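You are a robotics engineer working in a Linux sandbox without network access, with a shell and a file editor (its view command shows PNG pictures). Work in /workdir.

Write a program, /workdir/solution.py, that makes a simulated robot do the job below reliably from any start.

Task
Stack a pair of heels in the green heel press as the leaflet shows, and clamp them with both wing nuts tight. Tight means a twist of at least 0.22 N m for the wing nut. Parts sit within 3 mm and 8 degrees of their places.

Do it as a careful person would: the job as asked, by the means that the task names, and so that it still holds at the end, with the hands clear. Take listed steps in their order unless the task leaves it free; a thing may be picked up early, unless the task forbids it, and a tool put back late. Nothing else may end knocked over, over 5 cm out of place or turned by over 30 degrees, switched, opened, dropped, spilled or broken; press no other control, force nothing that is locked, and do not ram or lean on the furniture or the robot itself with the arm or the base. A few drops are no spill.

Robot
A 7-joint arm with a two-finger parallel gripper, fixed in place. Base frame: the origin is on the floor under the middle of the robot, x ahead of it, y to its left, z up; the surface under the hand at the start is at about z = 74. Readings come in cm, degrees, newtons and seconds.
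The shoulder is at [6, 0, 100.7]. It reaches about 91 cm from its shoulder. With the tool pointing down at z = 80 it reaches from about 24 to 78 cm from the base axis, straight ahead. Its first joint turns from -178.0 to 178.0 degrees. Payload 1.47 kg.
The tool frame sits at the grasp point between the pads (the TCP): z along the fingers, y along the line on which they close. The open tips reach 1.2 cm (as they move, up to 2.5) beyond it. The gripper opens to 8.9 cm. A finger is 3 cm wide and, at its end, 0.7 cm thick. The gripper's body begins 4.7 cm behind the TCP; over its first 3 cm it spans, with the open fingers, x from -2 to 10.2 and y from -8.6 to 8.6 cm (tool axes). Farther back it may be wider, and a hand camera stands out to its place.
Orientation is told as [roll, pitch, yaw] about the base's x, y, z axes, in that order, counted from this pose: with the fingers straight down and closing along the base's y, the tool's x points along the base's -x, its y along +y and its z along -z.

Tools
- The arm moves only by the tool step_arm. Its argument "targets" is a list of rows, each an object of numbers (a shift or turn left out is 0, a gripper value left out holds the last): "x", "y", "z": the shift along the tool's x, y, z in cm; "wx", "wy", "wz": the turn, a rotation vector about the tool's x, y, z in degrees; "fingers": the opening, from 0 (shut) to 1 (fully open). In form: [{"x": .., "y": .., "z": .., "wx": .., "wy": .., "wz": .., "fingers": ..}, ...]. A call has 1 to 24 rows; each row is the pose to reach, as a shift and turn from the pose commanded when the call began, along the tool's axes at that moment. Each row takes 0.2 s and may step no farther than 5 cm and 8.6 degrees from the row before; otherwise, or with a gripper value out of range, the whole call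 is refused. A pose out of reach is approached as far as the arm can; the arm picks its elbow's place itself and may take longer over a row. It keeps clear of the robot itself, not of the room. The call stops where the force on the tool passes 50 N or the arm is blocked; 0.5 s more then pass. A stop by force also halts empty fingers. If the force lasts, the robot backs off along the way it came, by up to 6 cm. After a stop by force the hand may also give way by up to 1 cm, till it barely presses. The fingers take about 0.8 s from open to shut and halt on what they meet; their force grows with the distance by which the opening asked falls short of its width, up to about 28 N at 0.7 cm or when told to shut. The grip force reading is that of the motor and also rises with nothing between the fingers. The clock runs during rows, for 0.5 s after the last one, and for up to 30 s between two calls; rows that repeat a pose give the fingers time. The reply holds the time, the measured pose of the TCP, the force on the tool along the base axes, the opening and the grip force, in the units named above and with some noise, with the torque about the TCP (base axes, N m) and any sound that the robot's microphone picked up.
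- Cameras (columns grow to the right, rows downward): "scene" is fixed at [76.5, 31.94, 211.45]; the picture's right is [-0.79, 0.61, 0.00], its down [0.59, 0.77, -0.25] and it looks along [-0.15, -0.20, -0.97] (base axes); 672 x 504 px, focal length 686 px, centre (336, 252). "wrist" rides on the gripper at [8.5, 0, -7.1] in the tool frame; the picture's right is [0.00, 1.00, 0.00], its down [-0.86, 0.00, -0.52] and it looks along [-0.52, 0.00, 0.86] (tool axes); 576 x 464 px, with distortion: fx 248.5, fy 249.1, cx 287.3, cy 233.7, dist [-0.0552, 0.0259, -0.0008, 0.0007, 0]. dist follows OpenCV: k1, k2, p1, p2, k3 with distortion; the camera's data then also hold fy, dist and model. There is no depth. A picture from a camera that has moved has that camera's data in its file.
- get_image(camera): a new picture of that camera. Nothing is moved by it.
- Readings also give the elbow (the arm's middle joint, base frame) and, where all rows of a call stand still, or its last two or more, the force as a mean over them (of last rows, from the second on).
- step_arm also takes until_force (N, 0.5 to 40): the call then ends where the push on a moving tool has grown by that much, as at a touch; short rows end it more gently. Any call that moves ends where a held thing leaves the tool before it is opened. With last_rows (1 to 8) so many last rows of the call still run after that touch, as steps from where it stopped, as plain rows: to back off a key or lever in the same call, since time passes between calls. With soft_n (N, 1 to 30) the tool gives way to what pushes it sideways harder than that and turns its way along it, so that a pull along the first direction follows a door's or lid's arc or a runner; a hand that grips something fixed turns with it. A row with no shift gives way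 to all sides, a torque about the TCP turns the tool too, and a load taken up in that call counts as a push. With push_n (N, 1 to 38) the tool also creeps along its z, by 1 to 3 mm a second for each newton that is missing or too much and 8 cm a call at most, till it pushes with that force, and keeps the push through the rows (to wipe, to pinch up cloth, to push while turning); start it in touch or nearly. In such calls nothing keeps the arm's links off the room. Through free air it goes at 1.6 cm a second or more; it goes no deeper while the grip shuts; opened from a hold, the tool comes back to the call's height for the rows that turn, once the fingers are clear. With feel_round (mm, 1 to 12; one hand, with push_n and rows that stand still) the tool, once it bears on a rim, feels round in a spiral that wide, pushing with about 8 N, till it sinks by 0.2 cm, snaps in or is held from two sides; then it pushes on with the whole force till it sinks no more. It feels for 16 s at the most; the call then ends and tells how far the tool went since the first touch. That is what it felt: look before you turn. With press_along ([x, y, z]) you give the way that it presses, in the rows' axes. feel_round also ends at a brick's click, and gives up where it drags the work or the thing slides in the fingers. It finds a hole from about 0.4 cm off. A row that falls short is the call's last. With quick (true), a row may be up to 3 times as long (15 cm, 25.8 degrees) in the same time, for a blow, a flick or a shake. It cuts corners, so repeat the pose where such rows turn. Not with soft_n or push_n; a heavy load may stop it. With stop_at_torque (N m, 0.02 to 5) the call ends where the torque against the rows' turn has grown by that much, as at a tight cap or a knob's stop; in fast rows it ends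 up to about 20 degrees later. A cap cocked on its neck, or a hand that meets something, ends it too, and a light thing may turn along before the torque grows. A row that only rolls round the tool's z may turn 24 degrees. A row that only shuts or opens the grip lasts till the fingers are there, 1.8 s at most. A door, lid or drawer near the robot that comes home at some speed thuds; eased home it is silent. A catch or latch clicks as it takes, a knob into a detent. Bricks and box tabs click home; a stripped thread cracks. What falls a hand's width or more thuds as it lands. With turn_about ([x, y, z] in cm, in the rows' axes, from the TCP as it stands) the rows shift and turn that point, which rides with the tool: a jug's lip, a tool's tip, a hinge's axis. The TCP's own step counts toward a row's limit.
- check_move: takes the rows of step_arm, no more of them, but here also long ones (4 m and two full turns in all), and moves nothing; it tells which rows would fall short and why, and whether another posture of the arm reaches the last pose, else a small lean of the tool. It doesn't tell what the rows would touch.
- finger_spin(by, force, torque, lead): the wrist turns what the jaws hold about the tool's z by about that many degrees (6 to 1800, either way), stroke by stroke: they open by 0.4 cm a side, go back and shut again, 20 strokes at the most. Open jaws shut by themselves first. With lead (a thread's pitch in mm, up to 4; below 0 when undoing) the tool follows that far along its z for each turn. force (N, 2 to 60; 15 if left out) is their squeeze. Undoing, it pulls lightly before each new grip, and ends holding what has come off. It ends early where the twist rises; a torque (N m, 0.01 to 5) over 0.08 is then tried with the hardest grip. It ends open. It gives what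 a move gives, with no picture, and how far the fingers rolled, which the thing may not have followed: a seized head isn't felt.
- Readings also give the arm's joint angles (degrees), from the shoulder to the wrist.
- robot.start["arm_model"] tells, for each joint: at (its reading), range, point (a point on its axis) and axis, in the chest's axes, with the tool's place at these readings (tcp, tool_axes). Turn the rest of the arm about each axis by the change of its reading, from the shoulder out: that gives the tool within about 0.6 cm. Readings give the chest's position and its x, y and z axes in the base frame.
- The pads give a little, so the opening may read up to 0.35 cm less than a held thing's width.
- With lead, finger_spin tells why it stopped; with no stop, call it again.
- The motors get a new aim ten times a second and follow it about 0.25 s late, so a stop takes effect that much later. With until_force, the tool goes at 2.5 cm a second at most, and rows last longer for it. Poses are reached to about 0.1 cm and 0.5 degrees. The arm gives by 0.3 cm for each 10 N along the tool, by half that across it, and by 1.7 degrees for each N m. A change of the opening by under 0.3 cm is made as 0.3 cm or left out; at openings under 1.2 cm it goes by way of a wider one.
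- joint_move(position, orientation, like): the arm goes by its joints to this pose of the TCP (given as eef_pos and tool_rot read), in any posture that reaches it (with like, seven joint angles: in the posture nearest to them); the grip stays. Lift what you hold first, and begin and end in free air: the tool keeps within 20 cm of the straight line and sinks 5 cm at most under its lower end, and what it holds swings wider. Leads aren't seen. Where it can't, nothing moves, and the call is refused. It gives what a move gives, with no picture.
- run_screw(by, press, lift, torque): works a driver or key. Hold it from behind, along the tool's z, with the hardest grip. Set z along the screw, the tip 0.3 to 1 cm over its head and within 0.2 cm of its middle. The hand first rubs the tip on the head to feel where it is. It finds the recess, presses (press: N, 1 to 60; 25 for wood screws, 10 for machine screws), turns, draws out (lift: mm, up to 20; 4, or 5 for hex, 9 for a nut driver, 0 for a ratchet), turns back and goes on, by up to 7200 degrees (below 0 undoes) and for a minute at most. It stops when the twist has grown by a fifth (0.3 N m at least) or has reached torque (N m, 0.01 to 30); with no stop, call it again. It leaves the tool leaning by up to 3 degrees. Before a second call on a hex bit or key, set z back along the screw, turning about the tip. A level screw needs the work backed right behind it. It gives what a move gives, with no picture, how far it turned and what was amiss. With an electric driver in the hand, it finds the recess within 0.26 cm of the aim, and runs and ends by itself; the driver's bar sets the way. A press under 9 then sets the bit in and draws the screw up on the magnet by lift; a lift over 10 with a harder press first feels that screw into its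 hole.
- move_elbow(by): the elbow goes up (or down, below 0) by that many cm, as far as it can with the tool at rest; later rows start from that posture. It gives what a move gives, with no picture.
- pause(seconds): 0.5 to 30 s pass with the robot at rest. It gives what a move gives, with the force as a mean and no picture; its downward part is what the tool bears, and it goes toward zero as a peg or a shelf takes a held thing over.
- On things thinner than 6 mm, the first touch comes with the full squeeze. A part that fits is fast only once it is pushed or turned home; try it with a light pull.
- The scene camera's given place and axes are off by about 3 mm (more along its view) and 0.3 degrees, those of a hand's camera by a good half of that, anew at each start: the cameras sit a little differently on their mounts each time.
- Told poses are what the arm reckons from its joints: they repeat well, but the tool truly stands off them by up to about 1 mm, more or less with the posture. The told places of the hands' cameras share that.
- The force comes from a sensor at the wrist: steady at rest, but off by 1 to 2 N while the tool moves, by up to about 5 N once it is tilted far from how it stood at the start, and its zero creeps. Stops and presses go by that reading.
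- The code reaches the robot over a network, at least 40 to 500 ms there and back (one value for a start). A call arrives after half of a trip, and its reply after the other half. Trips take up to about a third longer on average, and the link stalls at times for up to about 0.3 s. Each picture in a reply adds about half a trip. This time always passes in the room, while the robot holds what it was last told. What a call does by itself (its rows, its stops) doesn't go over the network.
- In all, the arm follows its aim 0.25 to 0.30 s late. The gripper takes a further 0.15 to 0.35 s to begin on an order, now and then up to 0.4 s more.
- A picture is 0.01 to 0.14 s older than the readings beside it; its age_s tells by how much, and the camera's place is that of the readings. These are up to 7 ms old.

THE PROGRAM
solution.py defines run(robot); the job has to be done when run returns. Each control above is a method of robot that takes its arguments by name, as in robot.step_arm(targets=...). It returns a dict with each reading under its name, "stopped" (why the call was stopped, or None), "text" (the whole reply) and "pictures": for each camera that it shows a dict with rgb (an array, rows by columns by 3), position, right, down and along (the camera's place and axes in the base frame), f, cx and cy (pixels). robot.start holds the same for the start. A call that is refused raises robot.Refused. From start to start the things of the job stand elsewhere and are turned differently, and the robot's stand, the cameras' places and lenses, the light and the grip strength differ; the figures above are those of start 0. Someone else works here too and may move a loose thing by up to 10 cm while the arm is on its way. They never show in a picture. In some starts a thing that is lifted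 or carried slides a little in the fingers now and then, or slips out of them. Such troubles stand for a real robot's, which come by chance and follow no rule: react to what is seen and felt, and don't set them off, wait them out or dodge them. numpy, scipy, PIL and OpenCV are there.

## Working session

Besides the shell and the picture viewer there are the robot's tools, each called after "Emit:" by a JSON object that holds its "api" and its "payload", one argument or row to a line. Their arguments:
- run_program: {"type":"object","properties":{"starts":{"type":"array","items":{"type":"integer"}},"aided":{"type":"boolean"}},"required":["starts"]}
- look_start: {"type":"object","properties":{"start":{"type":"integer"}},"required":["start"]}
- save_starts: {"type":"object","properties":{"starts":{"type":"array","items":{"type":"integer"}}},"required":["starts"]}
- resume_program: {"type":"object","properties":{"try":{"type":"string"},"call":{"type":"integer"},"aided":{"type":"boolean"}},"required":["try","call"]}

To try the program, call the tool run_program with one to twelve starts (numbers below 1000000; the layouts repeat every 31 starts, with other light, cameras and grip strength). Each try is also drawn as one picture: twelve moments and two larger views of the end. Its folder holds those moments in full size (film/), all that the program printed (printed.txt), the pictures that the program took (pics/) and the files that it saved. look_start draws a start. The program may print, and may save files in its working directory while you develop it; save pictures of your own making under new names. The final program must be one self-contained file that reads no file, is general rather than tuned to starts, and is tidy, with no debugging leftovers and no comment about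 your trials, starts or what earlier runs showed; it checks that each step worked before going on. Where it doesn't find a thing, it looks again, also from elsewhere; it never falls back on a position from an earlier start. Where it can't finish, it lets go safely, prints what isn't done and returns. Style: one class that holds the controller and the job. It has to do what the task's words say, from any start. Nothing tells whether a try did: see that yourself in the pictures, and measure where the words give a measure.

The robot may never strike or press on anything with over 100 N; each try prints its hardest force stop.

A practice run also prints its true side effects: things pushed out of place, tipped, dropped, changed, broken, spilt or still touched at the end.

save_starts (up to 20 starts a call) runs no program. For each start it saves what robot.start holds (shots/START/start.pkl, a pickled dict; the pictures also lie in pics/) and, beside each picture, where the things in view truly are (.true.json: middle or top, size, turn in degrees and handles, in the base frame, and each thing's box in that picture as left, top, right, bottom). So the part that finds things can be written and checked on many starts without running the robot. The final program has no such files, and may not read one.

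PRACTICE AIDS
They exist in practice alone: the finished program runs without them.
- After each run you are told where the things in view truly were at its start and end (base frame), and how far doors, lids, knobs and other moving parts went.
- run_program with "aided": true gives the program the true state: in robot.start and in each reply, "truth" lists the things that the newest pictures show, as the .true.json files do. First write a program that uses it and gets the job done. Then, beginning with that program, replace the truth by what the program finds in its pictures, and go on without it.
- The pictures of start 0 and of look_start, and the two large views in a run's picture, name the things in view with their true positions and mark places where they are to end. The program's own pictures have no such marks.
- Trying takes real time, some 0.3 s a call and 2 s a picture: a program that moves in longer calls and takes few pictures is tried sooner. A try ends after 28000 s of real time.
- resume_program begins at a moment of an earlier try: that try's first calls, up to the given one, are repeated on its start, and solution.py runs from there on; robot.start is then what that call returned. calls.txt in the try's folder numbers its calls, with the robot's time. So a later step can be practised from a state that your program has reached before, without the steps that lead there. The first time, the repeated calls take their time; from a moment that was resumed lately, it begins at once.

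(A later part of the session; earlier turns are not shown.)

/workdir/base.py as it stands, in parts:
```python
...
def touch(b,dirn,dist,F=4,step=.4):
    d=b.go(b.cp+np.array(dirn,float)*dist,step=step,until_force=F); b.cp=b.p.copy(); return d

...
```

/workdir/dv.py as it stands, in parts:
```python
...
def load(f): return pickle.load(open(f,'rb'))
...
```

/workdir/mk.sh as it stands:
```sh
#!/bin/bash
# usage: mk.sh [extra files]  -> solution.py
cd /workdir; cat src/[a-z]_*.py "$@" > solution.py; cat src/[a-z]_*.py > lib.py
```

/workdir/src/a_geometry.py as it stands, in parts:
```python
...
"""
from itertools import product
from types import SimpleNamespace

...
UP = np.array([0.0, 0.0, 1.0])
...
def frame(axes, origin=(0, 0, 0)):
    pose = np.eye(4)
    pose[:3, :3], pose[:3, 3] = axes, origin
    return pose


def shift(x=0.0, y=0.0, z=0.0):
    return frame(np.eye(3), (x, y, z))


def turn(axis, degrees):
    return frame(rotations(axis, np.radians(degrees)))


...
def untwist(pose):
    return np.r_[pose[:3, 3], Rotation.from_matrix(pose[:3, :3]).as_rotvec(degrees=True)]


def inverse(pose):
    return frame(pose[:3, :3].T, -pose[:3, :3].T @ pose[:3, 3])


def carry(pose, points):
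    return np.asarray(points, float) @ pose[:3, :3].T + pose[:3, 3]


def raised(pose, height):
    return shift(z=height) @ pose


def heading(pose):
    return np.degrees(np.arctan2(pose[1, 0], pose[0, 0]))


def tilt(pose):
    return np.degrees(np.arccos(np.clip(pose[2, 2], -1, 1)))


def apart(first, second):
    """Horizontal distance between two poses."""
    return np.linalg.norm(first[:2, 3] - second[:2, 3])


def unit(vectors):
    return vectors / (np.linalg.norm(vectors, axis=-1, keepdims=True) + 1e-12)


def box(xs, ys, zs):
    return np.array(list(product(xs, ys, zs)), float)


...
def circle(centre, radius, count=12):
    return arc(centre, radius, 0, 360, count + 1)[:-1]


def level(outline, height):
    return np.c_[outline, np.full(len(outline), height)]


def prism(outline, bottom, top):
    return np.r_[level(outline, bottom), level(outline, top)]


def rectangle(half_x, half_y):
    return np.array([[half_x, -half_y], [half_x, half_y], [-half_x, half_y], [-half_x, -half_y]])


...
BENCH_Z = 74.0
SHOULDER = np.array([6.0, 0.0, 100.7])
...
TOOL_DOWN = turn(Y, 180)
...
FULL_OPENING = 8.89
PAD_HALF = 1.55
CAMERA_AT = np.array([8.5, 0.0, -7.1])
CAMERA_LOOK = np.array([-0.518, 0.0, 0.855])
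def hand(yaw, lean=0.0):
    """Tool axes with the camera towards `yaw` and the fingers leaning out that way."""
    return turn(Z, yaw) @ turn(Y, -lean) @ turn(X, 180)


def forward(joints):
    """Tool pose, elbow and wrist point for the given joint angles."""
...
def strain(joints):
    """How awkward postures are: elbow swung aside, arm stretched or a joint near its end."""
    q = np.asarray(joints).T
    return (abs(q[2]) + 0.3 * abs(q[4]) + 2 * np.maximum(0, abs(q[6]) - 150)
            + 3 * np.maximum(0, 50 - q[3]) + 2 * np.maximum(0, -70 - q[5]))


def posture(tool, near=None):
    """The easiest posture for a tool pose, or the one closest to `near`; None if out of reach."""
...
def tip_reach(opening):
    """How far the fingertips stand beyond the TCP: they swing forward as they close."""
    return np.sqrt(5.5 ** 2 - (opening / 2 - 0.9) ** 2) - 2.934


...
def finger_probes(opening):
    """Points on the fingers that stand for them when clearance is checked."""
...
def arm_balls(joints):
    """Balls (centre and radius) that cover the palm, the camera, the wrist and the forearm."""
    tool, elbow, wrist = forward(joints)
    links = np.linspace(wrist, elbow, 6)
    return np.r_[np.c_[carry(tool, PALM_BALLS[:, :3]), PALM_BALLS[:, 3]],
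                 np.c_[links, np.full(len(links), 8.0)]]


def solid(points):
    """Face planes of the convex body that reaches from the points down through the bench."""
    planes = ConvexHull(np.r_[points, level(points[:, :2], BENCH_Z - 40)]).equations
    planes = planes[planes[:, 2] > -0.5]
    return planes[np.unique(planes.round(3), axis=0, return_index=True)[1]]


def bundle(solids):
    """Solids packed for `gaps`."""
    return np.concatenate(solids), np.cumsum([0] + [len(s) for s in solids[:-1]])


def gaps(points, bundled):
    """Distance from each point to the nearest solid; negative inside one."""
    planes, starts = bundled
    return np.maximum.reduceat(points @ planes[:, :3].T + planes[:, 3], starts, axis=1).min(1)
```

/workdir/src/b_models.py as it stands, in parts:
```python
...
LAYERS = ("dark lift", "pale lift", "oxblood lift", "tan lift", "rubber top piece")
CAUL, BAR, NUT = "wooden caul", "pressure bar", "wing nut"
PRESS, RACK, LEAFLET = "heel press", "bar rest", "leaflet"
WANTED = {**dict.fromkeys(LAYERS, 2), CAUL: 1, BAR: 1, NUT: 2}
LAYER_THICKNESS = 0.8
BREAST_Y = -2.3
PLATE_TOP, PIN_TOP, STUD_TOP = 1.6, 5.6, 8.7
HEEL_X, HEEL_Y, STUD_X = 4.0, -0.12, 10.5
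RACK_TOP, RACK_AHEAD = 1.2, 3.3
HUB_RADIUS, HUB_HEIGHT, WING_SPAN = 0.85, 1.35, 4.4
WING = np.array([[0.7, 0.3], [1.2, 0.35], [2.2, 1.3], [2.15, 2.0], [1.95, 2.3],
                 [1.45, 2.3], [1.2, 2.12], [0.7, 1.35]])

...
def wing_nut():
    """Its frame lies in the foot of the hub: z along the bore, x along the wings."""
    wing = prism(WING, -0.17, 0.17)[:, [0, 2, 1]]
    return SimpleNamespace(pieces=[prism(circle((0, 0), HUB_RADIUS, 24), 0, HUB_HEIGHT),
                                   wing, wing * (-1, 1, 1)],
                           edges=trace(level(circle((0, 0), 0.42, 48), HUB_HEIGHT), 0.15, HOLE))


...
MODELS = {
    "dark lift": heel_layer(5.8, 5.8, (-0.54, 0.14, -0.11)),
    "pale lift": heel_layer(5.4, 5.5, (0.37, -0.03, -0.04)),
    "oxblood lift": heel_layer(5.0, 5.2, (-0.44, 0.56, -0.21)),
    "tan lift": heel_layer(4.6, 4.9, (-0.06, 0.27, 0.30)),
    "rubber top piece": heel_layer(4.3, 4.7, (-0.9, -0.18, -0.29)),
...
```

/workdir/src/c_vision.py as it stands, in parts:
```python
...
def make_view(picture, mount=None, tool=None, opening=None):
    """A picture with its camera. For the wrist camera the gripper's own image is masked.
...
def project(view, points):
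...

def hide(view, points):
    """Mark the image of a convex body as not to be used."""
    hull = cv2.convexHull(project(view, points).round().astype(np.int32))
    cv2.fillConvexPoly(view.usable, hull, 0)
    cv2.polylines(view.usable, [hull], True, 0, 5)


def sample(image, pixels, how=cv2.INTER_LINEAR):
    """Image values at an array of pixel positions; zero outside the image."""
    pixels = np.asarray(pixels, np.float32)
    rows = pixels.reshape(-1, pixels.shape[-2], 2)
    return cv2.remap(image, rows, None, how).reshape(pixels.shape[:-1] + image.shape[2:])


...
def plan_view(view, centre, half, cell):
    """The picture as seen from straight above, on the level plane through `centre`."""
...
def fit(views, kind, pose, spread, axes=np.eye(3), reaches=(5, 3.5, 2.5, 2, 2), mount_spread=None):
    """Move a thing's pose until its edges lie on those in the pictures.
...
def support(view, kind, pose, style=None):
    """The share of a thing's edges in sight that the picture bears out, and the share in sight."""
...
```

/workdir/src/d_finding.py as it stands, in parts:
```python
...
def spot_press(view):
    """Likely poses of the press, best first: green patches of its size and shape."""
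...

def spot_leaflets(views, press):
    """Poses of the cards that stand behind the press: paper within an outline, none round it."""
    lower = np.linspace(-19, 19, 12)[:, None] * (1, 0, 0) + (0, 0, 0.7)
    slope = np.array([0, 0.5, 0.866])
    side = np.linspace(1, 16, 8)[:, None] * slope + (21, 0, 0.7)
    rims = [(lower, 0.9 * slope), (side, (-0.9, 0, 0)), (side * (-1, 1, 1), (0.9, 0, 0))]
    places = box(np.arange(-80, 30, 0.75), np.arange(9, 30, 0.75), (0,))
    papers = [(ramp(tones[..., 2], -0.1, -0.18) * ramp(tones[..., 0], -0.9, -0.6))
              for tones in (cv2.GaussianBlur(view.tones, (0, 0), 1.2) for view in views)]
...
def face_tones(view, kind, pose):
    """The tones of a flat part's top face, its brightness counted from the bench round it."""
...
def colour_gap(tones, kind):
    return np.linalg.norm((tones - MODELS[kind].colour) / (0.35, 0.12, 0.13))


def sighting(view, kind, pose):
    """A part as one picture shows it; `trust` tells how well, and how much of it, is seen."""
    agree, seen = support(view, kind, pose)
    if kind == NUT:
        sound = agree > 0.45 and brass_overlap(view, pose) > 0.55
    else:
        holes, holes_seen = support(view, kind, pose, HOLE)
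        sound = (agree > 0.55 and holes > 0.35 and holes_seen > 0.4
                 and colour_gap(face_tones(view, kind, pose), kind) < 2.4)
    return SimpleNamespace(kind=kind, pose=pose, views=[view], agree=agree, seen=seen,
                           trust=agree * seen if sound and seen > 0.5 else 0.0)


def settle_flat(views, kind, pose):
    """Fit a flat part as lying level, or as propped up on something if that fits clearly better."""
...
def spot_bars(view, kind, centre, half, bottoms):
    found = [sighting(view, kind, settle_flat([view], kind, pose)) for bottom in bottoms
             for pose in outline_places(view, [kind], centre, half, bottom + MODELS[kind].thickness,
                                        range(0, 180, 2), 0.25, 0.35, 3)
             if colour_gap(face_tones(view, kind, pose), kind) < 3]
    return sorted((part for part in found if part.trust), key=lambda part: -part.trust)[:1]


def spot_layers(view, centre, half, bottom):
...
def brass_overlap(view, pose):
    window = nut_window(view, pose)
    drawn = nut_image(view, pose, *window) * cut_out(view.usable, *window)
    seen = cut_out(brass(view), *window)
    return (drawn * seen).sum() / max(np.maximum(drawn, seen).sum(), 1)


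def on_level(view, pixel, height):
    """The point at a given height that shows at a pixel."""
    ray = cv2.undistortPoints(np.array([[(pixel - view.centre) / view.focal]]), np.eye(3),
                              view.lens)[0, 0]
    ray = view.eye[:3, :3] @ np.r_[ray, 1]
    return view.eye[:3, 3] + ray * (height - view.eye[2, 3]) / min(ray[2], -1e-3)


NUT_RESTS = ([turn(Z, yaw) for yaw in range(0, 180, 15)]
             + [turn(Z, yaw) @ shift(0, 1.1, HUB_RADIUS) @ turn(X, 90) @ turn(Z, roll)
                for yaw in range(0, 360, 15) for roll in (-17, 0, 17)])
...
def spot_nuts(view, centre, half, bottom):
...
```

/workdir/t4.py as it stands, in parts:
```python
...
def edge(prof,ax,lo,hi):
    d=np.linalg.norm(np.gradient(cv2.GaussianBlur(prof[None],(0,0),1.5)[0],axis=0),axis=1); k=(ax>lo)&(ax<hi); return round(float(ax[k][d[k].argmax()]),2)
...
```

```bash
cd /workdir && python - <<'E'
s=open('src/b_models.py').read()
s=s.replace("HUB_RADIUS, HUB_HEIGHT, WING_SPAN = 0.85, 1.35, 4.4","HUB_RADIUS, HUB_HEIGHT, WING_SPAN, THREAD_PITCH = 0.8, 1.25, 4.4, 0.125")
s=s.replace('''WING = np.array([[0.7, 0.3], [1.2, 0.35], [2.2, 1.3], [2.15, 2.0], [1.95, 2.3],
                 [1.45, 2.3], [1.2, 2.12], [0.7, 1.35]])''','''WING = np.array([[0.75, 0.25], [1.2, 0.35], [2.2, 1.25], [2.15, 2.05], [1.92, 2.3],
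                 [1.5, 2.3], [1.2, 2.12], [0.7, 1.35]])''')
s=s.replace("circle((0, 0), 0.42, 48), HUB_HEIGHT)","circle((0, 0), 0.4, 48), HUB_HEIGHT)")
open('src/b_models.py','w').write(s)
s=open('src/d_finding.py').read()
s=s.replace('''        sound = (agree > 0.55 and holes > 0.35 and holes_seen > 0.4
''','''        sound = (agree > (0.55 if kind in LAYERS else 0.68) and holes > 0.35 and holes_seen > 0.4
''')
open('src/d_finding.py','w').write(s)
E
cat > src/e_grasps.py <<'E'
# ----------------------------------------------------------------------------- grasps

HOVER = 7.0
TIP_GAP = 0.08
FLIP_LEAN = 60


def body_points(kind):
    """Points spread over a part, which stand for it when clearance is checked."""
    model = MODELS[kind]
    if kind == NUT:
        return np.concatenate([piece[::2] for piece in model.pieces])
    return np.r_[model.top[::2, :3], model.top[::2, :3] * (1, 1, 0)]


def solids_of(kind, pose):
    return [solid(carry(pose, piece)) for piece in MODELS[kind].pieces]


def pinch(base, yaw, lean, roll, span, low, cost, final=False):
    """A grasp round the origin of `base`, with the lowest point of the pads `low` above it.

    `span` is the part's width between the pads at their first touch.
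    A `final` grasp is one that is good enough to mount the part with.
    """
    tip = tip_reach(span)
    tool = hand(yaw, lean) @ turn(X, roll) @ shift(PAD_HALF * np.clip(lean / 36, -1, 1), 0, -tip)
    pads = box((-PAD_HALF, PAD_HALF), (-span / 2 - 0.72, span / 2 + 0.72), (tip,))
    tool = base @ raised(tool, low - carry(tool, pads)[:, 2].min())
    return SimpleNamespace(tool=tool, span=span, final=final,
                           cost=cost + 0.25 * abs(lean) + 0.5 * abs(roll))


def layer_grasps(kind, pose):
    """Across a heel layer from breast to back, from side to side or from a corner."""
    model = MODELS[kind]
    rim = model.top[:, :2]
    back_centre = np.array([0, BREAST_Y + model.length - model.width / 2])
    ways = [((0, 0), 90, 0), ((0, 0.2), 0, 3)]
    for corner in model.outline[:2]:
        towards = back_centre - corner
        ways.append((back_centre, np.degrees(np.arctan2(towards[1], towards[0])), 8))
    grasps = []
    for (through, way, cost), skew in product(ways, (0, -10, 10, -20, 20)):
        if abs(skew) > 10 and cost < 8:
            continue
        base = shift(*through) @ turn(Z, way + skew)
        local = carry(inverse(base), level(rim, 0))
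        touched = local[abs(local[:, 1]) < PAD_HALF + 0.3, 0]
        base = pose @ base @ shift((touched.max() + touched.min()) / 2)
        for yaw, lean in product((-90, 90), (0, 12, 25, 36, 48) if abs(skew) <= 10 else (0,)):
            grasps.append(pinch(base, yaw, lean, 0, np.ptp(touched), TIP_GAP,
                                cost + 0.6 * abs(skew), way == 90 and lean <= 12))
    return grasps


def bar_grasps(kind, pose):
    """Across the caul or the bar, best a little off its middle, so that one hole stays in view."""
    model = MODELS[kind]
    return [pinch(pose @ turn(Z, yaw) @ shift(along), 0, lean, roll, model.width,
                  model.thickness - 0.72 - 0.02 * abs(roll), 2.5 * abs(along - 2), abs(along) < 5)
            for yaw, along, lean, roll in product((0, 180), (2, 4, 0, -2, -4, 6, -6),
                                                  (0, 12, 25, 36), (0, -7, 7, -14, 14))]


def nut_grasps(pose):
    """By the hub if it stands; if it lies, from so far round that it can be stood up."""
    if tilt(pose) < 45:
        return [pinch(pose, yaw + skew, lean, 0, WING_SPAN if yaw % 180 else 2 * HUB_RADIUS,
                      TIP_GAP if yaw % 180 or lean else 0.3, 0.6 * abs(skew) + yaw % 180 / 20,
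                      not (yaw % 180 or lean or skew))
                for yaw, skew, lean in product((0, 90, 180, 270), (0, -12, 12), (0, 15, 30, 45))]
    to_foot = turn(Z, np.degrees(np.arctan2(-pose[1, 2], -pose[0, 2])))
    under = frame(to_foot[:3, :3], pose[:3, 3] - (0, 0, HUB_RADIUS))
    tips, hub = under @ shift(-1.65), under @ shift(-1.1)
    span = WING_SPAN * np.linalg.norm(pose[:2, 0])
    grasps = [pinch(tips, 0, FLIP_LEAN, 0, span, TIP_GAP, 0, True)]
    for yaw, skew, lean in product((0, 90, 180, 270), (0, -12, 12), (0, 15, 30, 45)):
        base, width, cost = (hub, 2.3, 6) if yaw % 180 else (tips, span, 0)
        grasps.append(pinch(base, yaw + skew, lean, 0, width + 0.04 * abs(skew), TIP_GAP,
                            cost + 0.6 * abs(skew)))
    return grasps


def grasps_for(kind, pose):
    if kind == NUT:
        return nut_grasps(pose)
    return layer_grasps(kind, pose) if kind in LAYERS else bar_grasps(kind, pose)


def finger_gap(tool, opening, obstacles):
    return gaps(carry(tool, finger_probes(opening)), obstacles).min()


def arm_gap(joints, obstacles):
    balls = arm_balls(joints)
    return (np.minimum(gaps(balls[:, :3], obstacles), balls[:, 2] - BENCH_Z) - balls[:, 3]).min()


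def working_posture(tool, obstacles, hover=HOVER):
    """A posture for a tool pose that is clear of everything and can be come down to, or None."""
    above = posture(raised(tool, hover))
    joints = None if above is None else posture(tool, above)
    if joints is None or abs(joints - above).max() > 35 or arm_gap(joints, obstacles) < 0.3:
        return None
    return joints


E
cat > src/f_job.py <<'E'
# -------------------------------------------------------------------------------- job

MAP_CELL, MAP_HALF = 0.5, 100
SURVEY_PLACES = ((17, 8), (17, -15), (-17, -15), (-17, 8))
FARTHER_PLACES = ((0, 9), (0, -14), (-27, 20), (27, 20), (28, -5), (-32, -3), (0, -30),
                  (-26, -28), (24, -28))


class Mishap(Exception):
    """A step that did not work."""


class HeelPressJob:
    def __init__(self, robot):
        self.robot = robot
        self.mount = np.eye(4)
        self.press = self.rack = self.held = None
        self.leaflets, self.loose, self.stacked, self.bad_grasps = [], [], [], []
        self.bare = np.zeros((int(2 * MAP_HALF / MAP_CELL) + 1,) * 2, np.int8)
        self.note(robot.start)

    # ---- controller

    def note(self, reply):
        """Take over the readings of a reply; tell why its call was stopped, if it was."""
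        axes = Rotation.from_euler("xyz", reply["tool_rot"], degrees=True).as_matrix()
        self.tool = frame(axes, reply["eef_pos"]) @ TOOL_DOWN
        self.joints = np.array(reply["joint angles"], float)
        self.opening = reply["grip_width"]
        self.force = np.array(reply["wrist_force"], float)
        self.torque = np.array(reply["wrist_torque"], float)
        if self.held is not None and self.opening < self.held.width * 0.6 - 0.2:
            kind, self.held = self.held.kind, None
            raise Mishap(f"the {kind} slipped out of the fingers")
        return reply["stopped"]

    def run_rows(self, steps, opening=None, **options):
        """Go through shifts and turns, given in the tool's own axes, in one call."""
        rows = [dict(zip(("x", "y", "z", "wx", "wy", "wz"), map(float, step))) for step in steps]
        if opening is not None:
            for row in rows:
                row["fingers"] = float(np.clip(opening / FULL_OPENING, 0, 1))
        return self.note(self.robot.step_arm(targets=rows, **options))

    def glide(self, goal, step=2.0, **options):
        """Move straight to a tool pose; tell why it stopped short, if it did."""
        while True:
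            way = untwist(inverse(self.tool) @ goal)
            count = int(max(np.linalg.norm(way[:3]) / step, np.linalg.norm(way[3:]) / 7)) + 1
            shares = np.minimum(np.arange(1, min(count + 1, 24) + 1) / count, 1)
            stopped = self.run_rows(shares[:, None] * way, **options)
            if stopped or count <= 24:
                return stopped

    def lower(self, height, step, force):
        """Bring the tool straight down to a height; tell whether it met something first."""
        return bool(self.glide(raised(self.tool, height - self.tool[2, 3]), step,
                               until_force=force))

    def rise(self, height):
        self.glide(raised(self.tool, height), 1.5)

    def set_fingers(self, opening):
        self.run_rows(np.zeros((1, 6)), opening)

    def move_joints(self, joints):
        goal = forward(joints)[0]
        angles = Rotation.from_matrix((goal @ TOOL_DOWN)[:3, :3]).as_euler("xyz", degrees=True)
        if self.note(self.robot.joint_move(position=goal[:3, 3].tolist(),
                                           orientation=angles.tolist(), like=joints.tolist())):
            raise Mishap("the arm was stopped on its way")

    def obstacles(self, without=()):
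        """All that is known to stand on the bench, and the robot's own column."""
        solids = [solid(prism(circle(SHOULDER[:2], 8.0), BENCH_Z, SHOULDER[2] + 8))]
        if self.press is None:
            return bundle([solid(prism(rectangle(200, 200), BENCH_Z, BENCH_Z + 28))])
        solids += solids_of(PRESS, self.press)
        if self.rack is not None:
            solids += solids_of(RACK, self.rack)
        for card in self.leaflets:
            solids += solids_of(LEAFLET, card)
            solids.append(solid(carry(card, box((-40, 40), (20, 60), (0, 100)))))
        for part in self.loose + self.stacked:
            if not any(part is other for other in without):
                solids += solids_of(part.kind, part.pose)
        return bundle(solids)

    def clearance(self, joints, obstacles):
        """The least gap round the arm, the fingers and what they hold, in a posture."""
        points = finger_probes(self.opening)
        if self.held is not None:
            points = np.r_[points, carry(self.held.grip, body_points(self.held.kind))]
        points = carry(forward(joints)[0], points)
        return min(gaps(points, obstacles).min(), points[:, 2].min() - BENCH_Z,
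                   arm_gap(joints, obstacles) + 0.5)

    def route(self, goal):
        """Postures that lead to a goal posture clear of everything, or None."""
        obstacles = self.obstacles()
        ends = [self.clearance(joints, obstacles) for joints in (self.joints, goal)]

        def clear(first, last, margin):
            count = int(abs(last - first).max() / 2.5) + 3
            return all(self.clearance(joints, obstacles) > margin
                       for joints in np.linspace(first, last, count)[1:-1])

        def ways_up(joints, margin):
            tool = forward(joints)[0]
            inward = unit((SHOULDER - tool[:3, 3]) * (1, 1, 0))
            ways = [(0, [])]
            for height, pull in product((4, 8, 14, 22, 30), (0, 0.4)):
                via = posture(shift(*(height * (UP + pull * inward))) @ tool, joints)
                if (via is not None and abs(via - joints).max() < 70 and ways[-1][0] < height
                        and clear(joints, via, min(margin - 0.3, 1.5))):
                    ways.append((height, [via]))
            return ways

        if clear(self.joints, goal, min(min(ends) - 0.1, 2.0)) and min(ends) > 1:
            return [goal]
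        pairs = product(ways_up(self.joints, ends[0]), ways_up(goal, ends[1]))
        for (_, out), (_, back) in sorted(pairs, key=lambda pair: pair[0][0] + pair[1][0]):
            if clear(([self.joints] + out)[-1], (back + [goal])[0], 1.8):
                return out + back + [goal]
        return None

    def travel(self, goal):
        """Go to a posture by a clear route."""
        route = self.route(goal)
        if route is None:
            raise Mishap("there is no clear way for the arm")
        for joints in route:
            self.move_joints(joints)

    # ---- looking

    def picture(self):
        reply = self.robot.get_image(camera="wrist")
        return make_view(reply["pictures"]["wrist"], self.mount, self.tool, self.opening)

    def scene_picture(self):
        return make_view(self.robot.get_image(camera="scene")["pictures"]["scene"])

    def aim_camera(self, target, distance, yaws=range(0, 360, 30), leans=(31, 15, 45, 0)):
        """Bring the wrist camera to look at a point; tell whether that could be done."""
        obstacles, options = self.obstacles(), []
        for yaw, lean in product(yaws, leans):
            tool = hand(yaw, lean)
            tool[:3, 3] = target - carry(tool, CAMERA_AT + distance * CAMERA_LOOK)
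            joints = posture(tool)
            if joints is not None and self.clearance(joints, obstacles) > 2.5:
                options.append((strain(joints) + 0.3 * abs(joints - self.joints).max()
                                + 3 * abs(lean - leans[0]), joints))
        for _, joints in sorted(options, key=lambda option: option[0])[:5]:
            if self.route(joints) is not None:
                self.travel(joints)
                return True
        return False

    def find_press(self):
        """Find the press and the leaflets; then calibrate the wrist camera on the press."""
        views = [make_view(self.robot.start["pictures"]["scene"]),
                 make_view(self.robot.start["pictures"]["wrist"], None, self.tool, self.opening)]
        elsewhere = [(45, 0), (35, -35), (35, 35), (0, -45), (0, 45)]
        while self.press is None:
            for guess in [pose for view in views for _, pose in spot_press(view)][:4]:
                if self.aim_camera(guess[:3, 3], 46):
                    views = [self.scene_picture(), self.picture()]
                    self.press = confirm_press(views[1], guess)
                if self.press is not None:
                    break
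            else:
                if not elsewhere:
                    raise Mishap("the heel press was not found")
                self.aim_camera(np.r_[elsewhere.pop(0), BENCH_Z], 50)
                views = [self.scene_picture(), self.picture()]
        self.leaflets = spot_leaflets(views, self.press)
        plate, close = carry(self.press, (0, 0, PLATE_TOP)), []
        for yaw in heading(self.press) + np.array([0, 90, 180, 270]):
            if self.aim_camera(plate, 20, (yaw - 20, yaw, yaw + 20), (15, 0, 31)):
                close.append(self.picture())
        self.press = fit(views[1:] + close, PRESS, self.press, (0.5, 0.5, 0.15, 0, 0, 1),
                         reaches=(7, 5, 4, 3, 2.5, 2, 2),
                         mount_spread=(0.2, 0.2, 0.25, 0.2, 0.2, 0.2))
        self.mount = inverse(views[1].told) @ views[1].eye
        for view in views[1:] + close:
            self.observe(view)

    def observe(self, view=None):
        """Bring what is known of the loose parts up to date with a wrist picture."""
        view = view or self.picture()
        centre = on_level(view, view.centre, BENCH_Z)
        half = min(view.eye[2, 3] - BENCH_Z + 6, 34)
        covered = [(LEAFLET, card) for card in self.leaflets] + [(PRESS, self.press)]
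        covered += [(part.kind, part.pose) for part in self.stacked]
        if self.held is not None:
            covered.append((self.held.kind, self.tool @ self.held.grip))
        for kind, pose in covered:
            hide_thing(view, kind, pose)
        rest = copy(view)
        for kind, bottoms in ((CAUL, (0, RACK_TOP)), (BAR, (RACK_TOP, 0))):
            if self.needed(kind):
                self.merge(view, [kind], spot_bars(view, kind, centre, half,
                                                   BENCH_Z + np.array(bottoms)))
        for part in self.parts(CAUL) + self.parts(BAR):
            hide_thing(rest, part.kind, part.pose)
        kinds = [kind for kind in LAYERS if self.needed(kind)]
        if kinds:
            self.merge(rest, kinds, spot_layers(rest, centre, half, BENCH_Z))
        self.merge(rest, [NUT], spot_nuts(rest, centre, half, BENCH_Z))
        self.find_rack(rest)
        self.map_bench(copy(rest), centre, half)

    def parts(self, kind):
        return [part for part in self.loose if part.kind == kind]

    def needed(self, kind):
        """How many parts of a kind should still be lying about."""
        taken = self.stacked + [self.held] * (self.held is not None)
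        return WANTED[kind] - sum(part.kind == kind for part in taken)

    def merge(self, view, kinds, found):
        """Update the loose parts of some kinds with their sightings in one picture."""
        for kind in kinds:
            fresh = [part for part in found if part.kind == kind]
            for old in self.parts(kind):
                agree, seen = support(view, kind, old.pose)
                new = next((part for part in fresh if apart(part.pose, old.pose) < 2), None)
                if new is not None:
                    fresh = [part for part in fresh if part is not new]
                    vars(old).update(vars(better_of(old, new)))
                elif seen > 0.7 and agree < 0.3 and not lingers(view, old):
                    self.forget(old)
            for new in fresh:
                known = self.parts(kind)
                if len(known) >= self.needed(kind) > 0:
                    old = min(known, key=lambda part: apart(part.pose, new.pose))
                    if new.trust < min(old.trust, 0.7):
                        continue
                    self.forget(old)
                self.loose.append(new)

    def forget(self, part):
        self.loose = [other for other in self.loose if other is not part]

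    def find_rack(self, view):
        """Follow the rest that the bar lies on."""
        guesses = [] if self.rack is None else [self.rack]
        for bar in self.parts(BAR):
            under = shift(*bar.pose[:2, 3], BENCH_Z) @ turn(Z, heading(bar.pose))
            guesses += sorted((under @ shift(y=side * RACK_AHEAD) for side in (-1, 1)),
                              key=lambda pose: apart(pose, self.press))
        if self.rack is None and guesses:
            self.rack = guesses[0]
        rated = []
        for guess in guesses:
            pose = fit([view], RACK, guess, (0.3, 0.3, 0, 0, 0, 1.5))
            agree, seen = support(view, RACK, pose)
            if agree > 0.55 and seen > 0.3:
                rated.append((agree * seen, pose))
        if rated:
            self.rack = max(rated, key=lambda entry: entry[0])[1]

    def map_bench(self, view, centre, half):
        """Mark where a picture shows bare bench (1) and where something unknown (-1)."""
        for part in self.loose:
            hide_thing(view, part.kind, part.pose, 0.5)
        if self.rack is not None:
            hide_thing(view, RACK, self.rack, 0.5)
        middle = np.round(centre[:2] / MAP_CELL) * MAP_CELL
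        tones, seen, points = plan_view(view, np.r_[middle, BENCH_Z], half, MAP_CELL)
        bare = looks_bare(tones, seen)
        seen &= (abs(points[..., :2]) < MAP_HALF).all(2)
        self.bare[self.map_cells(points[seen])] = np.where(bare[seen], 1, -1)

    @staticmethod
    def map_cells(points):
        cells = np.round((points[..., :2].clip(-MAP_HALF, MAP_HALF) + MAP_HALF) / MAP_CELL)
        return cells[..., 1].astype(int), cells[..., 0].astype(int)

    def look_at(self, point, distance=30):
        if self.aim_camera(point, distance):
            self.observe()

    def survey(self):
        for place in SURVEY_PLACES:
            self.look_at(carry(self.press, (*place, 0)), 32)

    def search(self, kind):
        """Look from more places, and under the caul, until all parts of a kind are known."""
        def done():
            return len(self.parts(kind)) >= self.needed(kind)

        for caul in [] if done() else self.parts(CAUL):
            if caul.pose[2, 3] > BENCH_Z + 0.2:
                self.move_away(caul)
        for place in FARTHER_PLACES + SURVEY_PLACES:
            if not done():
                self.look_at(carry(self.press, (*place, 0)), 26)

    # ---- picking up and setting down

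    def seats(self, kind):
        """The poses in which the next part of a kind may end."""
        taken = [part.pose for part in self.stacked if part.kind == kind]
        height = PLATE_TOP + LAYER_THICKNESS * (LAYERS.index(kind) if kind in LAYERS else 5)
        if kind in LAYERS:
            seats = [self.press @ shift(x, HEEL_Y, height) for x in (-HEEL_X, HEEL_X)]
        elif kind == NUT:
            seats = [self.press @ shift(x, 0, STUD_TOP) for x in (-STUD_X, STUD_X)]
        else:
            height += MODELS[CAUL].thickness * (kind == BAR)
            seats = [self.press @ shift(z=height) @ turn(Z, yaw) for yaw in (0, 180)]
        return [seat for seat in seats if all(apart(seat, pose) > 2 for pose in taken)]

    def best_seat(self, kind, grip, span, obstacles):
        """The seat that is easiest to reach with a grip, with its posture and cost; or None."""
        options = []
        for seat in self.seats(kind):
            tool = seat @ inverse(grip)
            joints = working_posture(tool, obstacles, entry_height(kind, seat, self.press) + 2)
            if joints is not None and finger_gap(raised(tool, 0.5), span + 1.2, obstacles) > 0.2:
                cost = 0.1 * strain(joints) + 3 * max(0, 2 - arm_gap(joints, obstacles))
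                options.append(SimpleNamespace(pose=seat, joints=joints, cost=cost))
        return min(options, key=lambda option: option.cost, default=None)

    def best_grasp(self, kind, pose, obstacles, only_final=False):
        """The best grasp that fits in among the obstacles, or None."""
        if gaps(carry(pose, body_points(kind)) + (0, 0, 0.5), obstacles).min() < -0.5:
            return None
        best = None
        for grasp in sorted(grasps_for(kind, pose), key=lambda g: g.cost + 40 * (not g.final)):
            cost = grasp.cost + 40 * (not grasp.final)
            if (best is not None and cost >= best.cost) or (only_final and not grasp.final):
                break
            for spare in (1.5, 1.1, 0.7):
                grasp.opening = min(grasp.span + spare, FULL_OPENING)
                gap = min(finger_gap(grasp.tool, grasp.opening, obstacles),
                          finger_gap(grasp.tool, grasp.span, obstacles))
                if gap > 0.2 + 0.2 * spare:
                    break
            joints = working_posture(grasp.tool, obstacles) if gap > 0.15 else None
            if joints is None:
                continue
            fingers = carry(grasp.tool, finger_probes(grasp.opening))
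            unknown = self.bare[self.map_cells(fingers[fingers[:, 2] < BENCH_Z + 4.5])] < 0
            cost += (10 * (1.5 - spare) + 25 * max(0, 0.6 - gap) + 0.1 * strain(joints)
                     + min(2 * unknown.sum(), 30)
                     + 50 * sum(alike(grasp.tool, tool) for tool in self.bad_grasps))
            if grasp.final and kind != NUT:
                seat = self.best_seat(kind, inverse(grasp.tool) @ pose, grasp.span, obstacles)
                grasp.final = seat is not None
                cost += seat.cost if grasp.final else 40
            if (best is None or cost < best.cost) and (grasp.final or not only_final):
                best, grasp.cost, grasp.joints = grasp, cost, joints
        return best

    def plan_for(self, part, *without):
        return self.best_grasp(part.kind, part.pose, self.obstacles((part,) + without))

    def pick(self, part):
        """Take up a part, after a last look at it from just above."""
        for _ in range(4):
            grasp = self.plan_for(part)
            if grasp is None:
                raise Mishap(f"the {part.kind} cannot be got at")
            hover = raised(grasp.tool, HOVER)
            if not alike(self.tool, hover):
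                self.travel(posture(hover, grasp.joints))
                self.observe()
                if not any(part is other for other in self.loose):
                    raise Mishap(f"the {part.kind} is no longer where it was")
                continue
            return self.close_on(part, grasp)
        raise Mishap(f"the {part.kind} was not made out well enough")

    def close_on(self, part, grasp):
        self.glide(raised(grasp.tool, 3.5), opening=grasp.opening)
        self.set_fingers(grasp.opening)
        lowest = carry(grasp.tool, finger_probes(grasp.span))[:, 2].min() - BENCH_Z
        swing = (tip_reach(grasp.span - 0.2) - tip_reach(self.opening)) * -grasp.tool[2, 2]
        height = grasp.tool[2, 3]
        self.bad_grasps.append(grasp.tool)
        blocked = self.glide(raised(grasp.tool, 0.3), 0.4, until_force=4)
        if not blocked and lowest < 0.4 and part.kind not in (CAUL, BAR):
            if self.lower(height - lowest - swing - 0.5, 0.12, 4):
                height = self.tool[2, 3] + swing + lowest
            blocked = height > grasp.tool[2, 3] + 0.4
        if blocked:
            raise Mishap(f"the fingers met something beside the {part.kind}")
        self.glide(raised(grasp.tool, height - grasp.tool[2, 3]))
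        self.set_fingers(0)
        if not 0.5 * grasp.span < self.opening < grasp.span + 0.8:
            self.set_fingers(grasp.opening + 0.5)
            raise Mishap(f"the fingers missed the {part.kind}")
        self.forget(part)
        self.held = SimpleNamespace(kind=part.kind, width=self.opening, final=grasp.final,
                                    grip=inverse(grasp.tool) @ part.pose)
        self.rise(4.5)
        self.check_grip()
        self.bad_grasps.pop()

    def check_grip(self):
        """See how the part sits in the fingers; tell how far it has shifted since last seen."""
        held, view = self.held, self.picture()
        pose, agree = fit_in_hand(view, held.kind, self.tool, held.grip)
        if agree < 0.45:
            held.final = False
            return 0.0
        before, held.grip = held.grip, inverse(self.tool) @ pose
        points = body_points(held.kind)
        return np.linalg.norm(carry(held.grip, points) - carry(before, points), axis=1).max()

    def resting_places(self, margin):
        """Poses on bare bench, `margin` clear of all else, for the held part; nearest first."""
        kind, obstacles = self.held.kind, self.obstacles()
        room = cv2.distanceTransform((self.bare > 0).astype(np.uint8), cv2.DIST_L2, 3) * MAP_CELL
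        places = box(np.arange(-70, 80, 2.5), np.arange(-70, 70, 2.5), (BENCH_Z,))
        reach = np.linalg.norm((places - SHOULDER)[:, :2], axis=1)
        keep = (reach > 28) & (reach < 67) & (room[self.map_cells(places)] > 2)
        places, reach = places[keep], reach[keep]
        effort = (np.linalg.norm((places - self.tool[:3, 3])[:, :2], axis=1) + abs(reach - 48)
                  + 0.5 * np.linalg.norm(places - self.press[:3, 3], axis=1))
        options = []
        for rest in NUT_RESTS if kind == NUT else [turn(Z, yaw) for yaw in range(0, 360, 15)]:
            for rest in (rest, rest @ turn(Z, 180)) if kind == NUT else (rest,):
                tool = rest @ inverse(self.held.grip)
                drop = max(0, 0.05 - carry(tool, finger_probes(self.opening))[:, 2].min())
                if tool[2, 2] > -0.4 or drop > 0.7:
                    continue
                points = places[:, None] + carry(rest, body_points(kind)[::3]) * (1, 1, 0)
                fits = np.nonzero(room[self.map_cells(points)].min(1) > 0.7)[0]
                cost = (effort + 30 * drop + 500 * (kind == NUT and tilt(rest) > 45)
                        + 0.05 * np.linalg.norm(untwist(inverse(self.tool) @ tool)[3:]))
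                options += [(cost[i], raised(shift(*places[i]) @ rest, drop), drop) for i in fits]
        for _, pose, drop in sorted(options, key=lambda option: option[0]):
            footprint = level(carry(pose, body_points(kind))[:, :2], BENCH_Z - 3)
            if gaps(footprint, obstacles).min() > margin:
                yield pose, drop

    def set_down(self):
        """Lay the held part where it is out of the way and can be taken up properly."""
        kind, obstacles = self.held.kind, self.obstacles()
        for margin, choosy in ((3.0, True), (1.2, True), (1.0, False)):
            for pose, drop in islice(self.resting_places(margin), 1500):
                tool = pose @ inverse(self.held.grip)
                if finger_gap(tool, self.opening + 1.6, obstacles) < 0.6:
                    continue
                joints = working_posture(tool, obstacles, 4)
                pose = raised(pose, -drop)
                if joints is None or strain(joints) > 90 and choosy:
                    continue
                if choosy and self.best_grasp(kind, pose, obstacles, True) is None:
                    continue
                above = posture(raised(tool, 4), joints)
                if self.route(above) is not None:
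                    return self.release_at(pose, tool, above)
        raise Mishap(f"there is no free place for the {kind}")

    def release_at(self, pose, tool, above):
        self.travel(above)
        if not self.glide(raised(tool, 0.7), 0.5, until_force=4):
            self.lower(tool[2, 3] - 1.0, 0.12, 4)
        kind = self.held.kind
        self.let_go(1.6)
        self.loose.append(SimpleNamespace(kind=kind, pose=pose, views=[], trust=0.1))
        self.rise(HOVER)
        self.observe()

    def let_go(self, spare):
        self.held = None
        self.set_fingers(self.opening + spare)

    def move_away(self, part, depth=0):
        """Set a part down elsewhere and look at the place where it lay."""
        place = part.pose[:3, 3].copy()
        self.take(part, depth)
        self.set_down()
        self.look_at(place, 26)

    def take(self, part, depth=0):
        """Pick up a part, first moving away a neighbour that blocks it."""
        if self.plan_for(part) is None and depth < 2:
            near = sorted((other for other in self.loose if other is not part
                           and apart(other.pose, part.pose) < 17),
                          key=lambda other: apart(other.pose, part.pose) + 20 * (other.kind == BAR))
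            for other in near:
                if self.plan_for(part, other) is not None:
                    self.move_away(other, depth + 1)
                    break
        self.pick(part)

    def fetch(self, kind):
        """Take up the part of a kind that is easiest to get."""
        if not self.parts(kind):
            self.search(kind)
        if not self.parts(kind):
            raise Mishap(f"no {kind} was found")
        plans = [(self.plan_for(part), part) for part in self.parts(kind)]
        self.take(min(plans, key=lambda plan: plan[0].cost if plan[0] else 1e3)[1])

    # ---- mounting

    def line_up(self, seat, height):
        """Hold the part level above its seat, as it is seen to sit in the fingers now."""
        for _ in range(3):
            self.glide(raised(seat, height) @ inverse(self.held.grip))
            if self.check_grip() < 0.15:
                break

    def thread_on(self, seat):
        """Bring the held part down over its pins or studs; tell whether it is home."""
        kind = self.held.kind
        entry = entry_height(kind, seat.pose, self.press)
        self.travel(posture(raised(seat.pose, entry + 2) @ inverse(self.held.grip), seat.joints))
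        self.line_up(seat.pose, entry + 0.8)
        for offset in SEARCH_OFFSETS:
            if not self.held.final:
                return False
            tool = shift(*offset) @ seat.pose @ inverse(self.held.grip)
            self.glide(raised(tool, entry + 0.35))
            if not self.glide(raised(tool, entry - 0.7), 0.08, until_force=3):
                break
            self.rise(0.8)
            self.line_up(seat.pose, entry + 0.8)
        else:
            return False
        if not self.glide(raised(tool, 0.4), 0.35, until_force=14):
            self.lower(tool[2, 3] - 0.6, 0.1, 9)
        return self.tool[2, 3] < tool[2, 3] + 0.6

    def stack(self, kind):
        """One go at getting a flat part onto the press."""
        self.fetch(kind)
        seat = self.best_seat(kind, self.held.grip, self.opening, self.obstacles())
        if not (self.held.final and seat is not None and self.thread_on(seat)):
            return self.put_aside()
        self.let_go(1.3)
        self.stacked.append(SimpleNamespace(kind=kind, pose=seat.pose))
        self.rise(HOVER)
        view = self.picture()
        pose = fit([view], kind, seat.pose, (0.1, 0.1, 0.3, 0, 0, 2))
        if support(view, kind, pose)[0] < 0.4 or colour_gap(face_tones(view, kind, pose), kind) > 4:
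            self.stacked.pop()
            raise Mishap(f"the {kind} is not on the press")

    def put_aside(self):
        if self.held is not None:
            self.clear_press()
            self.set_down()

    def clear_press(self):
        """Rise until fingers and part are above the pins and studs, if they are among them."""
        if apart(self.tool, self.press) < 16:
            lowest = self.tool[2, 3] - 3
            self.rise(max(self.press[2, 3] + STUD_TOP + 1.5 - lowest, 0.5))

    # ---- the whole job

    def install(self, kind):
        """Keep at it until all parts of a kind are in place."""
        setbacks = 0
        for _ in range(14):
            if not self.needed(kind) and self.held is None:
                return
            try:
                self.screw_on() if kind == NUT else self.stack(kind)
            except Mishap as mishap:
                print(f"Trying again: {mishap}.")
                self.recover()
        raise Mishap(f"the {kind} could not be put in place")

    def recover(self):
        self.rise(5)
        self.put_aside()
        self.observe()

    def run(self):
        self.find_press()
        self.survey()
        for kind in LAYERS:
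            self.search(kind)
        for kind in WANTED:
            if kind != NUT:
                self.install(kind)


def run(robot):
    HeelPressJob(robot).run()
E
python - <<'E'
s=open('/workdir/src/a_geometry.py').read()
s=s.replace("from itertools import product\n","from itertools import islice, product\n")
open('/workdir/src/a_geometry.py','w').write(s)
s=open('/workdir/src/a_geometry.py').read()
s=s.replace('''def unit(vectors):''','''def alike(first, second):
    """Whether two poses are nearly the same."""
    difference = untwist(inverse(first) @ second)
    return np.linalg.norm(difference[:3]) < 2.5 and np.linalg.norm(difference[3:]) < 14


def unit(vectors):''')
open('/workdir/src/a_geometry.py','w').write(s)
s=open('/workdir/src/c_vision.py').read()
s=s.replace('''def sample(image''','''def hide_thing(view, kind, pose, margin=0.0):
    for piece in MODELS[kind].pieces:
        points = carry(pose, piece)
        if ((points - view.eye[:3, 3]) @ view.eye[:3, 2]).max() > 2:
            hide(view, points + margin * unit((points - points.mean(0)) * (1, 1, 0)))


def copy(view):
    """The same view with a mask of its own."""
    return SimpleNamespace(**{**vars(view), "usable": view.usable.copy()})


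def sample(image''')
a=s.index('def hide(view'); b=s.index('def hide_thing')
s=s[:a]+'''def hide(view, points):
    """Mark the image of a convex body as not to be used."""
    if len(points) <= 12:
        points = np.linspace(points, points[:, None], 9).reshape(-1, 3)
    local = carry(inverse(view.eye), points)
    points = points[np.linalg.norm(local[:, :2], axis=1) < 2.8 * local[:, 2]]
    if len(points) > 2:
        hull = cv2.convexHull(project(view, points).round().astype(np.int32))
        cv2.fillConvexPoly(view.usable, hull, 0)
        cv2.polylines(view.usable, [hull], True, 0, 5)


'''+s[b:]
s=s.replace("np.linspace(points, points[:, None], 9)","np.linspace(points[None], points[:, None], 9)")
s=s.replace('''        if ((points - view.eye[:3, 3]) @ view.eye[:3, 2]).max() > 2:
            hide(''','''        hide(''')
open('/workdir/src/c_vision.py','w').write(s)
s=open('/workdir/src/d_finding.py').read()
s=s.replace('''def spot_leaflets(''','''def confirm_press(view, guess):
    """The press's pose, the right way round, if its white heel outlines show near the guess."""
    poses = [fit([view], PRESS, guess @ shift(x, y) @ turn(Z, yaw), (1, 1, 0.05, 0, 0, 3),
                 reaches=(7, 5, 3.5, 2.5, 2))
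             for x, y, yaw in product((0, -1, 1), (0, -1, 1), (0, 180))]
    best = max(poses, key=lambda pose: support(view, PRESS, pose)[0])
    return best if support(view, PRESS, best)[0] > 0.5 else None


def spot_leaflets(''')
s+='''def sharpness(part):
    """How good a sighting is: much of the part seen, and from near by."""
    if not part.views:
        return 0.0
    return part.trust / np.linalg.norm(part.views[-1].eye[:3, 3] - part.pose[:3, 3])


def better_of(old, new):
    """What to believe of a part that is sighted again near its known place."""
    view = new.views[-1]
    if old.kind in (CAUL, BAR) and old.views:
        views = old.views[-2:] + [view]
        both = sighting(view, old.kind, settle_flat(views, old.kind, max(old, new, key=sharpness).pose))
        if both.trust and both.agree > new.agree - 0.15:
            both.trust, both.views = max(old.trust, new.trust), views
            return both
    return new if sharpness(new) > 0.8 * sharpness(old) or apart(old.pose, new.pose) > 0.8 else old


def lingers(view, part):
    """Whether a part's colour still shows at its known place."""
    if part.kind == NUT:
        return brass_overlap(view, part.pose) > 0.3
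    return colour_gap(face_tones(view, part.kind, part.pose), part.kind) < 1.1


def looks_bare(tones, seen):
    """The cells of a plan view that have the bench's colour and no sharp edge."""
    slope = np.hypot(*(cv2.Sobel(tones[..., 0], cv2.CV_32F, *order, scale=0.125)
                       for order in ((1, 0), (0, 1))))
    odd = ((abs(tones[..., 1:]) > 0.085).any(2) | (slope > 0.11)) & seen
    odd = cv2.morphologyEx(odd.astype(np.uint8), cv2.MORPH_CLOSE, np.ones((3, 3)))
    return cv2.morphologyEx(odd, cv2.MORPH_OPEN, np.ones((3, 3))) == 0


def fit_in_hand(view, kind, tool, grip):
    """The pose of a held part and how well the picture bears it out."""
    pads = tool @ shift(z=1.9)
    best = 0.0, tool @ grip
    for slide, sink, swing in sorted(product((0, -0.6, 0.6), (0, 0.6, -0.6), (0, -18, 18)),
                                     key=np.count_nonzero):
        guess = pads @ shift(slide, 0, sink) @ turn(Y, swing) @ inverse(pads) @ tool @ grip
        pose = fit([view], kind, guess, (0.4, 0.2, 0.15, 2, 4, 5), tool[:3, :3],
                   (12, 9, 6, 4, 3, 2.5, 2))
        agree, seen = support(view, kind, pose)
        if agree > best[0] and seen > 0.2:
            best = agree, pose
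        if best[0] > 0.7:
            break
    return best[1], best[0]


'''
open('/workdir/src/d_finding.py','w').write(s)
s=open('/workdir/src/e_grasps.py').read()
s=s.replace('''FLIP_LEAN = 60
''','''FLIP_LEAN = 60
SEARCH_OFFSETS = np.r_[[[0, 0]], circle((0, 0), 0.16, 6), circle((0, 0), 0.3, 9)]
''')
s+='''def entry_height(kind, seat, press):
    """How far above its seat a part meets the tips of its pins or studs."""
    return press[2, 3] + (PIN_TOP if kind in LAYERS else STUD_TOP) - seat[2, 3]


'''
open('/workdir/src/e_grasps.py','w').write(s)
E
cat > dbg/trace.py <<'E'


# ======================= debugging wrapper (not part of the final program)
import pickle, traceback, time as _time
np.set_printoptions(suppress=True,precision=2,linewidth=200)
LOG=open('log.txt','w')
def L(*a): print(*a,file=LOG,flush=True)
def PS(p): return '(%.2f %.2f %.2f y%.1f t%.1f)'%(*p[:3,3],heading(p),tilt(p))
class Rec:
    def __init__(s,robot): s._r=robot; s.start=robot.start; s.Refused=robot.Refused; s.n=0; s.truth={}; s.pics=0
    def __getattr__(s,name):
        f=getattr(s._r,name)
        def call(**kw):
            s.n+=1
            try: d=f(**kw)
            except Exception as e: L('   #%d %s REFUSED %s'%(s.n,name,e)); raise
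            s.last=d
            if name!='get_image':
                o={k:v for k,v in kw.items() if k not in('targets','position','orientation','like')}
                t=kw.get('targets'); 
                L('      #%d %s %s %s t%.0f %s %s F%s T%s w%.2f %s'%(s.n,name[:4],(len(t),{k:round(v,2) for k,v in t[-1].items() if abs(v)>.02 or k=='fingers'}) if t else '',o or '',d['time'],d['eef_pos'],d['tool_rot'],d['wrist_force'],d['wrist_torque'],d['grip_width'],d['stopped'] or ''))
            return d
        return call
class Traced(HeelPressJob):
    def picture(s):
        v=super().picture(); d=s.robot.last; P=dict(d['pictures']['wrist']); P['rgb']=cv2.imencode('.png',P['rgb'])[1]
        P.update(tp=s.tool[:3,3],tR=s.tool[:3,:3],grip=s.opening,truth=d.get('truth'),mount=s.mount,press=s.press,held=s.held and (s.held.kind,s.held.grip),
                 loose=[(p.kind,p.pose) for p in s.loose],stacked=[(p.kind,p.pose) for p in s.stacked],leaflets=s.leaflets,rack=s.rack)
        pickle.dump(P,open('c%04d.pkl'%s.robot.n,'wb')); L('      #%d picture'%s.robot.n); s.truth=d.get('truth') or []
        return v
    def err(s,kind,pose):
        m=MODELS[kind]; c=carry(pose,(0,0,1.15) if kind==NUT else (0,BREAST_Y+m.length/2 if kind in LAYERS else 0,m.thickness/2))
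        T=[t for t in getattr(s,'truth',[]) if t['name']==kind]
        if not T: return ''
        t=min(T,key=lambda t:np.linalg.norm(c-t['centre'])); return 'err %s yaw %.0f/%s tilt %.0f/%s'%(c-t['centre'],heading(pose),t['yaw'],tilt(pose),t['tilt'])
    def check_grip(s):
        r=super().check_grip(); h=s.held; v=untwist(h.grip@(turn(X,180) if h.kind!=NUT else np.eye(4)))
        L('    grip',h.kind,h.grip[:3,3],'up',h.grip[:3,2],'x',h.grip[:3,0],'shift %.2f'%r,'final',h.final,'agree %.2f'%AG[0],s.err(h.kind,s.tool@h.grip)); return r
    def close_on(s,part,g):
        L('  grasp',part.kind,PS(part.pose),'tool y%.0f lean %.0f'%(heading(g.tool),180-tilt(g.tool)),'span %.1f open %.1f cost %.0f final %s'%(g.span,g.opening,g.cost,g.final),s.err(part.kind,part.pose)); return super().close_on(part,g)
    def release_at(s,pose,*a):
        L('  set down',PS(pose)); return super().release_at(pose,*a)
    def survey(s):
        L('press',PS(s.press),'mount',untwist(s.mount),'leaflets',[PS(l) for l in s.leaflets]); super().survey()
        L('known',[p.kind[:4] for p in s.loose],'rack',s.rack is not None and PS(s.rack)); cv2.imwrite('bare.png',((s.bare[::-1]+1)*127).astype(np.uint8))
    def save(s):
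        st={k:v for k,v in vars(s).items() if k not in('robot','truth')}
        st['loose']=[SimpleNamespace(**{**vars(p),'views':[]}) for p in s.loose]
        pickle.dump(st,open('state%04d.pkl'%s.robot.n,'wb'))
    def fetch(s,kind):
        L('FETCH',kind,'at call',s.robot.n,'cpu %.0f'%_time.process_time()); s.save(); return super().fetch(kind)
AG=[0]; _fih=fit_in_hand
def fit_in_hand(*a):
    r=_fih(*a); AG[0]=r[1]; return r
_mi=Mishap.__init__
def _init(s,m): L('MISHAP',m); _mi(s,m)
Mishap.__init__=_init
def run(robot):
    job=Traced(Rec(robot))
    try: job.run()
    except Exception: L(traceback.format_exc()); print(traceback.format_exc()[-600:])
    L('END cpu %.0f'%_time.process_time())
E
cat >> dv.py <<'E'
def cview(f):
    P=load(f); P['rgb']=cv2.imdecode(P['rgb'],1); return make_view(P,P['mount'],frame(P['tR'],P['tp']),P['grip']),P
E
./mk.sh dbg/trace.py; python -m pyflakes solution.py 2>/dev/null | head; python -c "import solution"; rm -f log.txt
```

```text
(no output)
```

Emit:
{"api": "run_program", "payload": {
  "starts": [9],
  "aided": true
}}

```text
start 9: the program ran to its end; ended at 772 s after 506 calls; force stops 0; side effects: none; picture: runs/010_start9/film.png
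truly, at the start (base frame, cm): dark lift middle [69.3, 3.5, 74.4], turned -120.0 degrees; dark lift middle [29.3, -2.2, 74.4], turned 169.0 degrees; pale lift middle [37.3, 19.0, 74.4], turned 39.0 degrees; pale lift middle [67.9, 15.9, 74.4], turned -147.0 degrees; oxblood lift middle [33.8, -14.3, 74.4], turned -22.0 degrees; oxblood lift middle [84.6, -5.0, 74.4], turned -9.0 degrees; tan lift middle [41.4, 9.6, 74.4], turned -174.0 degrees; tan lift middle [31.6, 7.6, 74.4], turned -10.0 degrees; rubber top piece middle [72.7, -9.3, 74.4], turned 40.0 degrees; rubber top piece middle [53.9, 19.5, 74.4], turned -68.0 degrees; wooden caul middle [52.0, -11.2, 75.8], turned 180.0 degrees; pressure bar middle [52.0, -17.3, 75.6], turned 180.0 degrees; wing nut middle [76.0, -15.1, 74.8], turned -1.0 degrees; wing nut middle [25.8, -21.8, 74.8], turned -80.0 degrees; leaflet middle [52.0, -29.6, 87.3], turned 180.0 degrees; bar rest middle [52.0, -14.0, 74.6], turned 180.0 degrees
truly, at the end (base frame, cm): dark lift middle [48.1, -2.0, 76.0], turned 180.0 degrees; dark lift middle [56.0, -1.9, 76.0], turned 180.0 degrees; pale lift middle [56.0, -1.8, 76.8], turned 180.0 degrees; pale lift middle [48.1, -1.9, 76.8], turned -180.0 degrees; oxblood lift middle [56.0, -1.7, 77.6], turned 180.0 degrees; oxblood lift middle [48.1, -1.7, 77.6], turned -180.0 degrees; tan lift middle [56.0, -1.5, 78.4], turned 180.0 degrees; tan lift middle [48.1, -1.5, 78.4], turned -180.0 degrees; rubber top piece middle [48.0, -1.4, 79.2], turned -179.0 degrees; rubber top piece middle [56.0, -1.5, 79.2], turned 180.0 degrees; wooden caul middle [52.1, -1.6, 80.2], turned -180.0 degrees; pressure bar middle [52.0, -1.6, 81.2], turned -180.0 degrees; wing nut middle [76.0, -15.1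, 74.8], turned -1.0 degrees; wing nut middle [25.8, -21.8, 74.8], turned -80.0 degrees; bar rest middle [52.0, -14.0, 74.6], turned -180.0 degrees; leaflet middle [52.0, -29.6, 87.3], turned 180.0 degrees
Trying again: the dark lift slipped out of the fingers.
```

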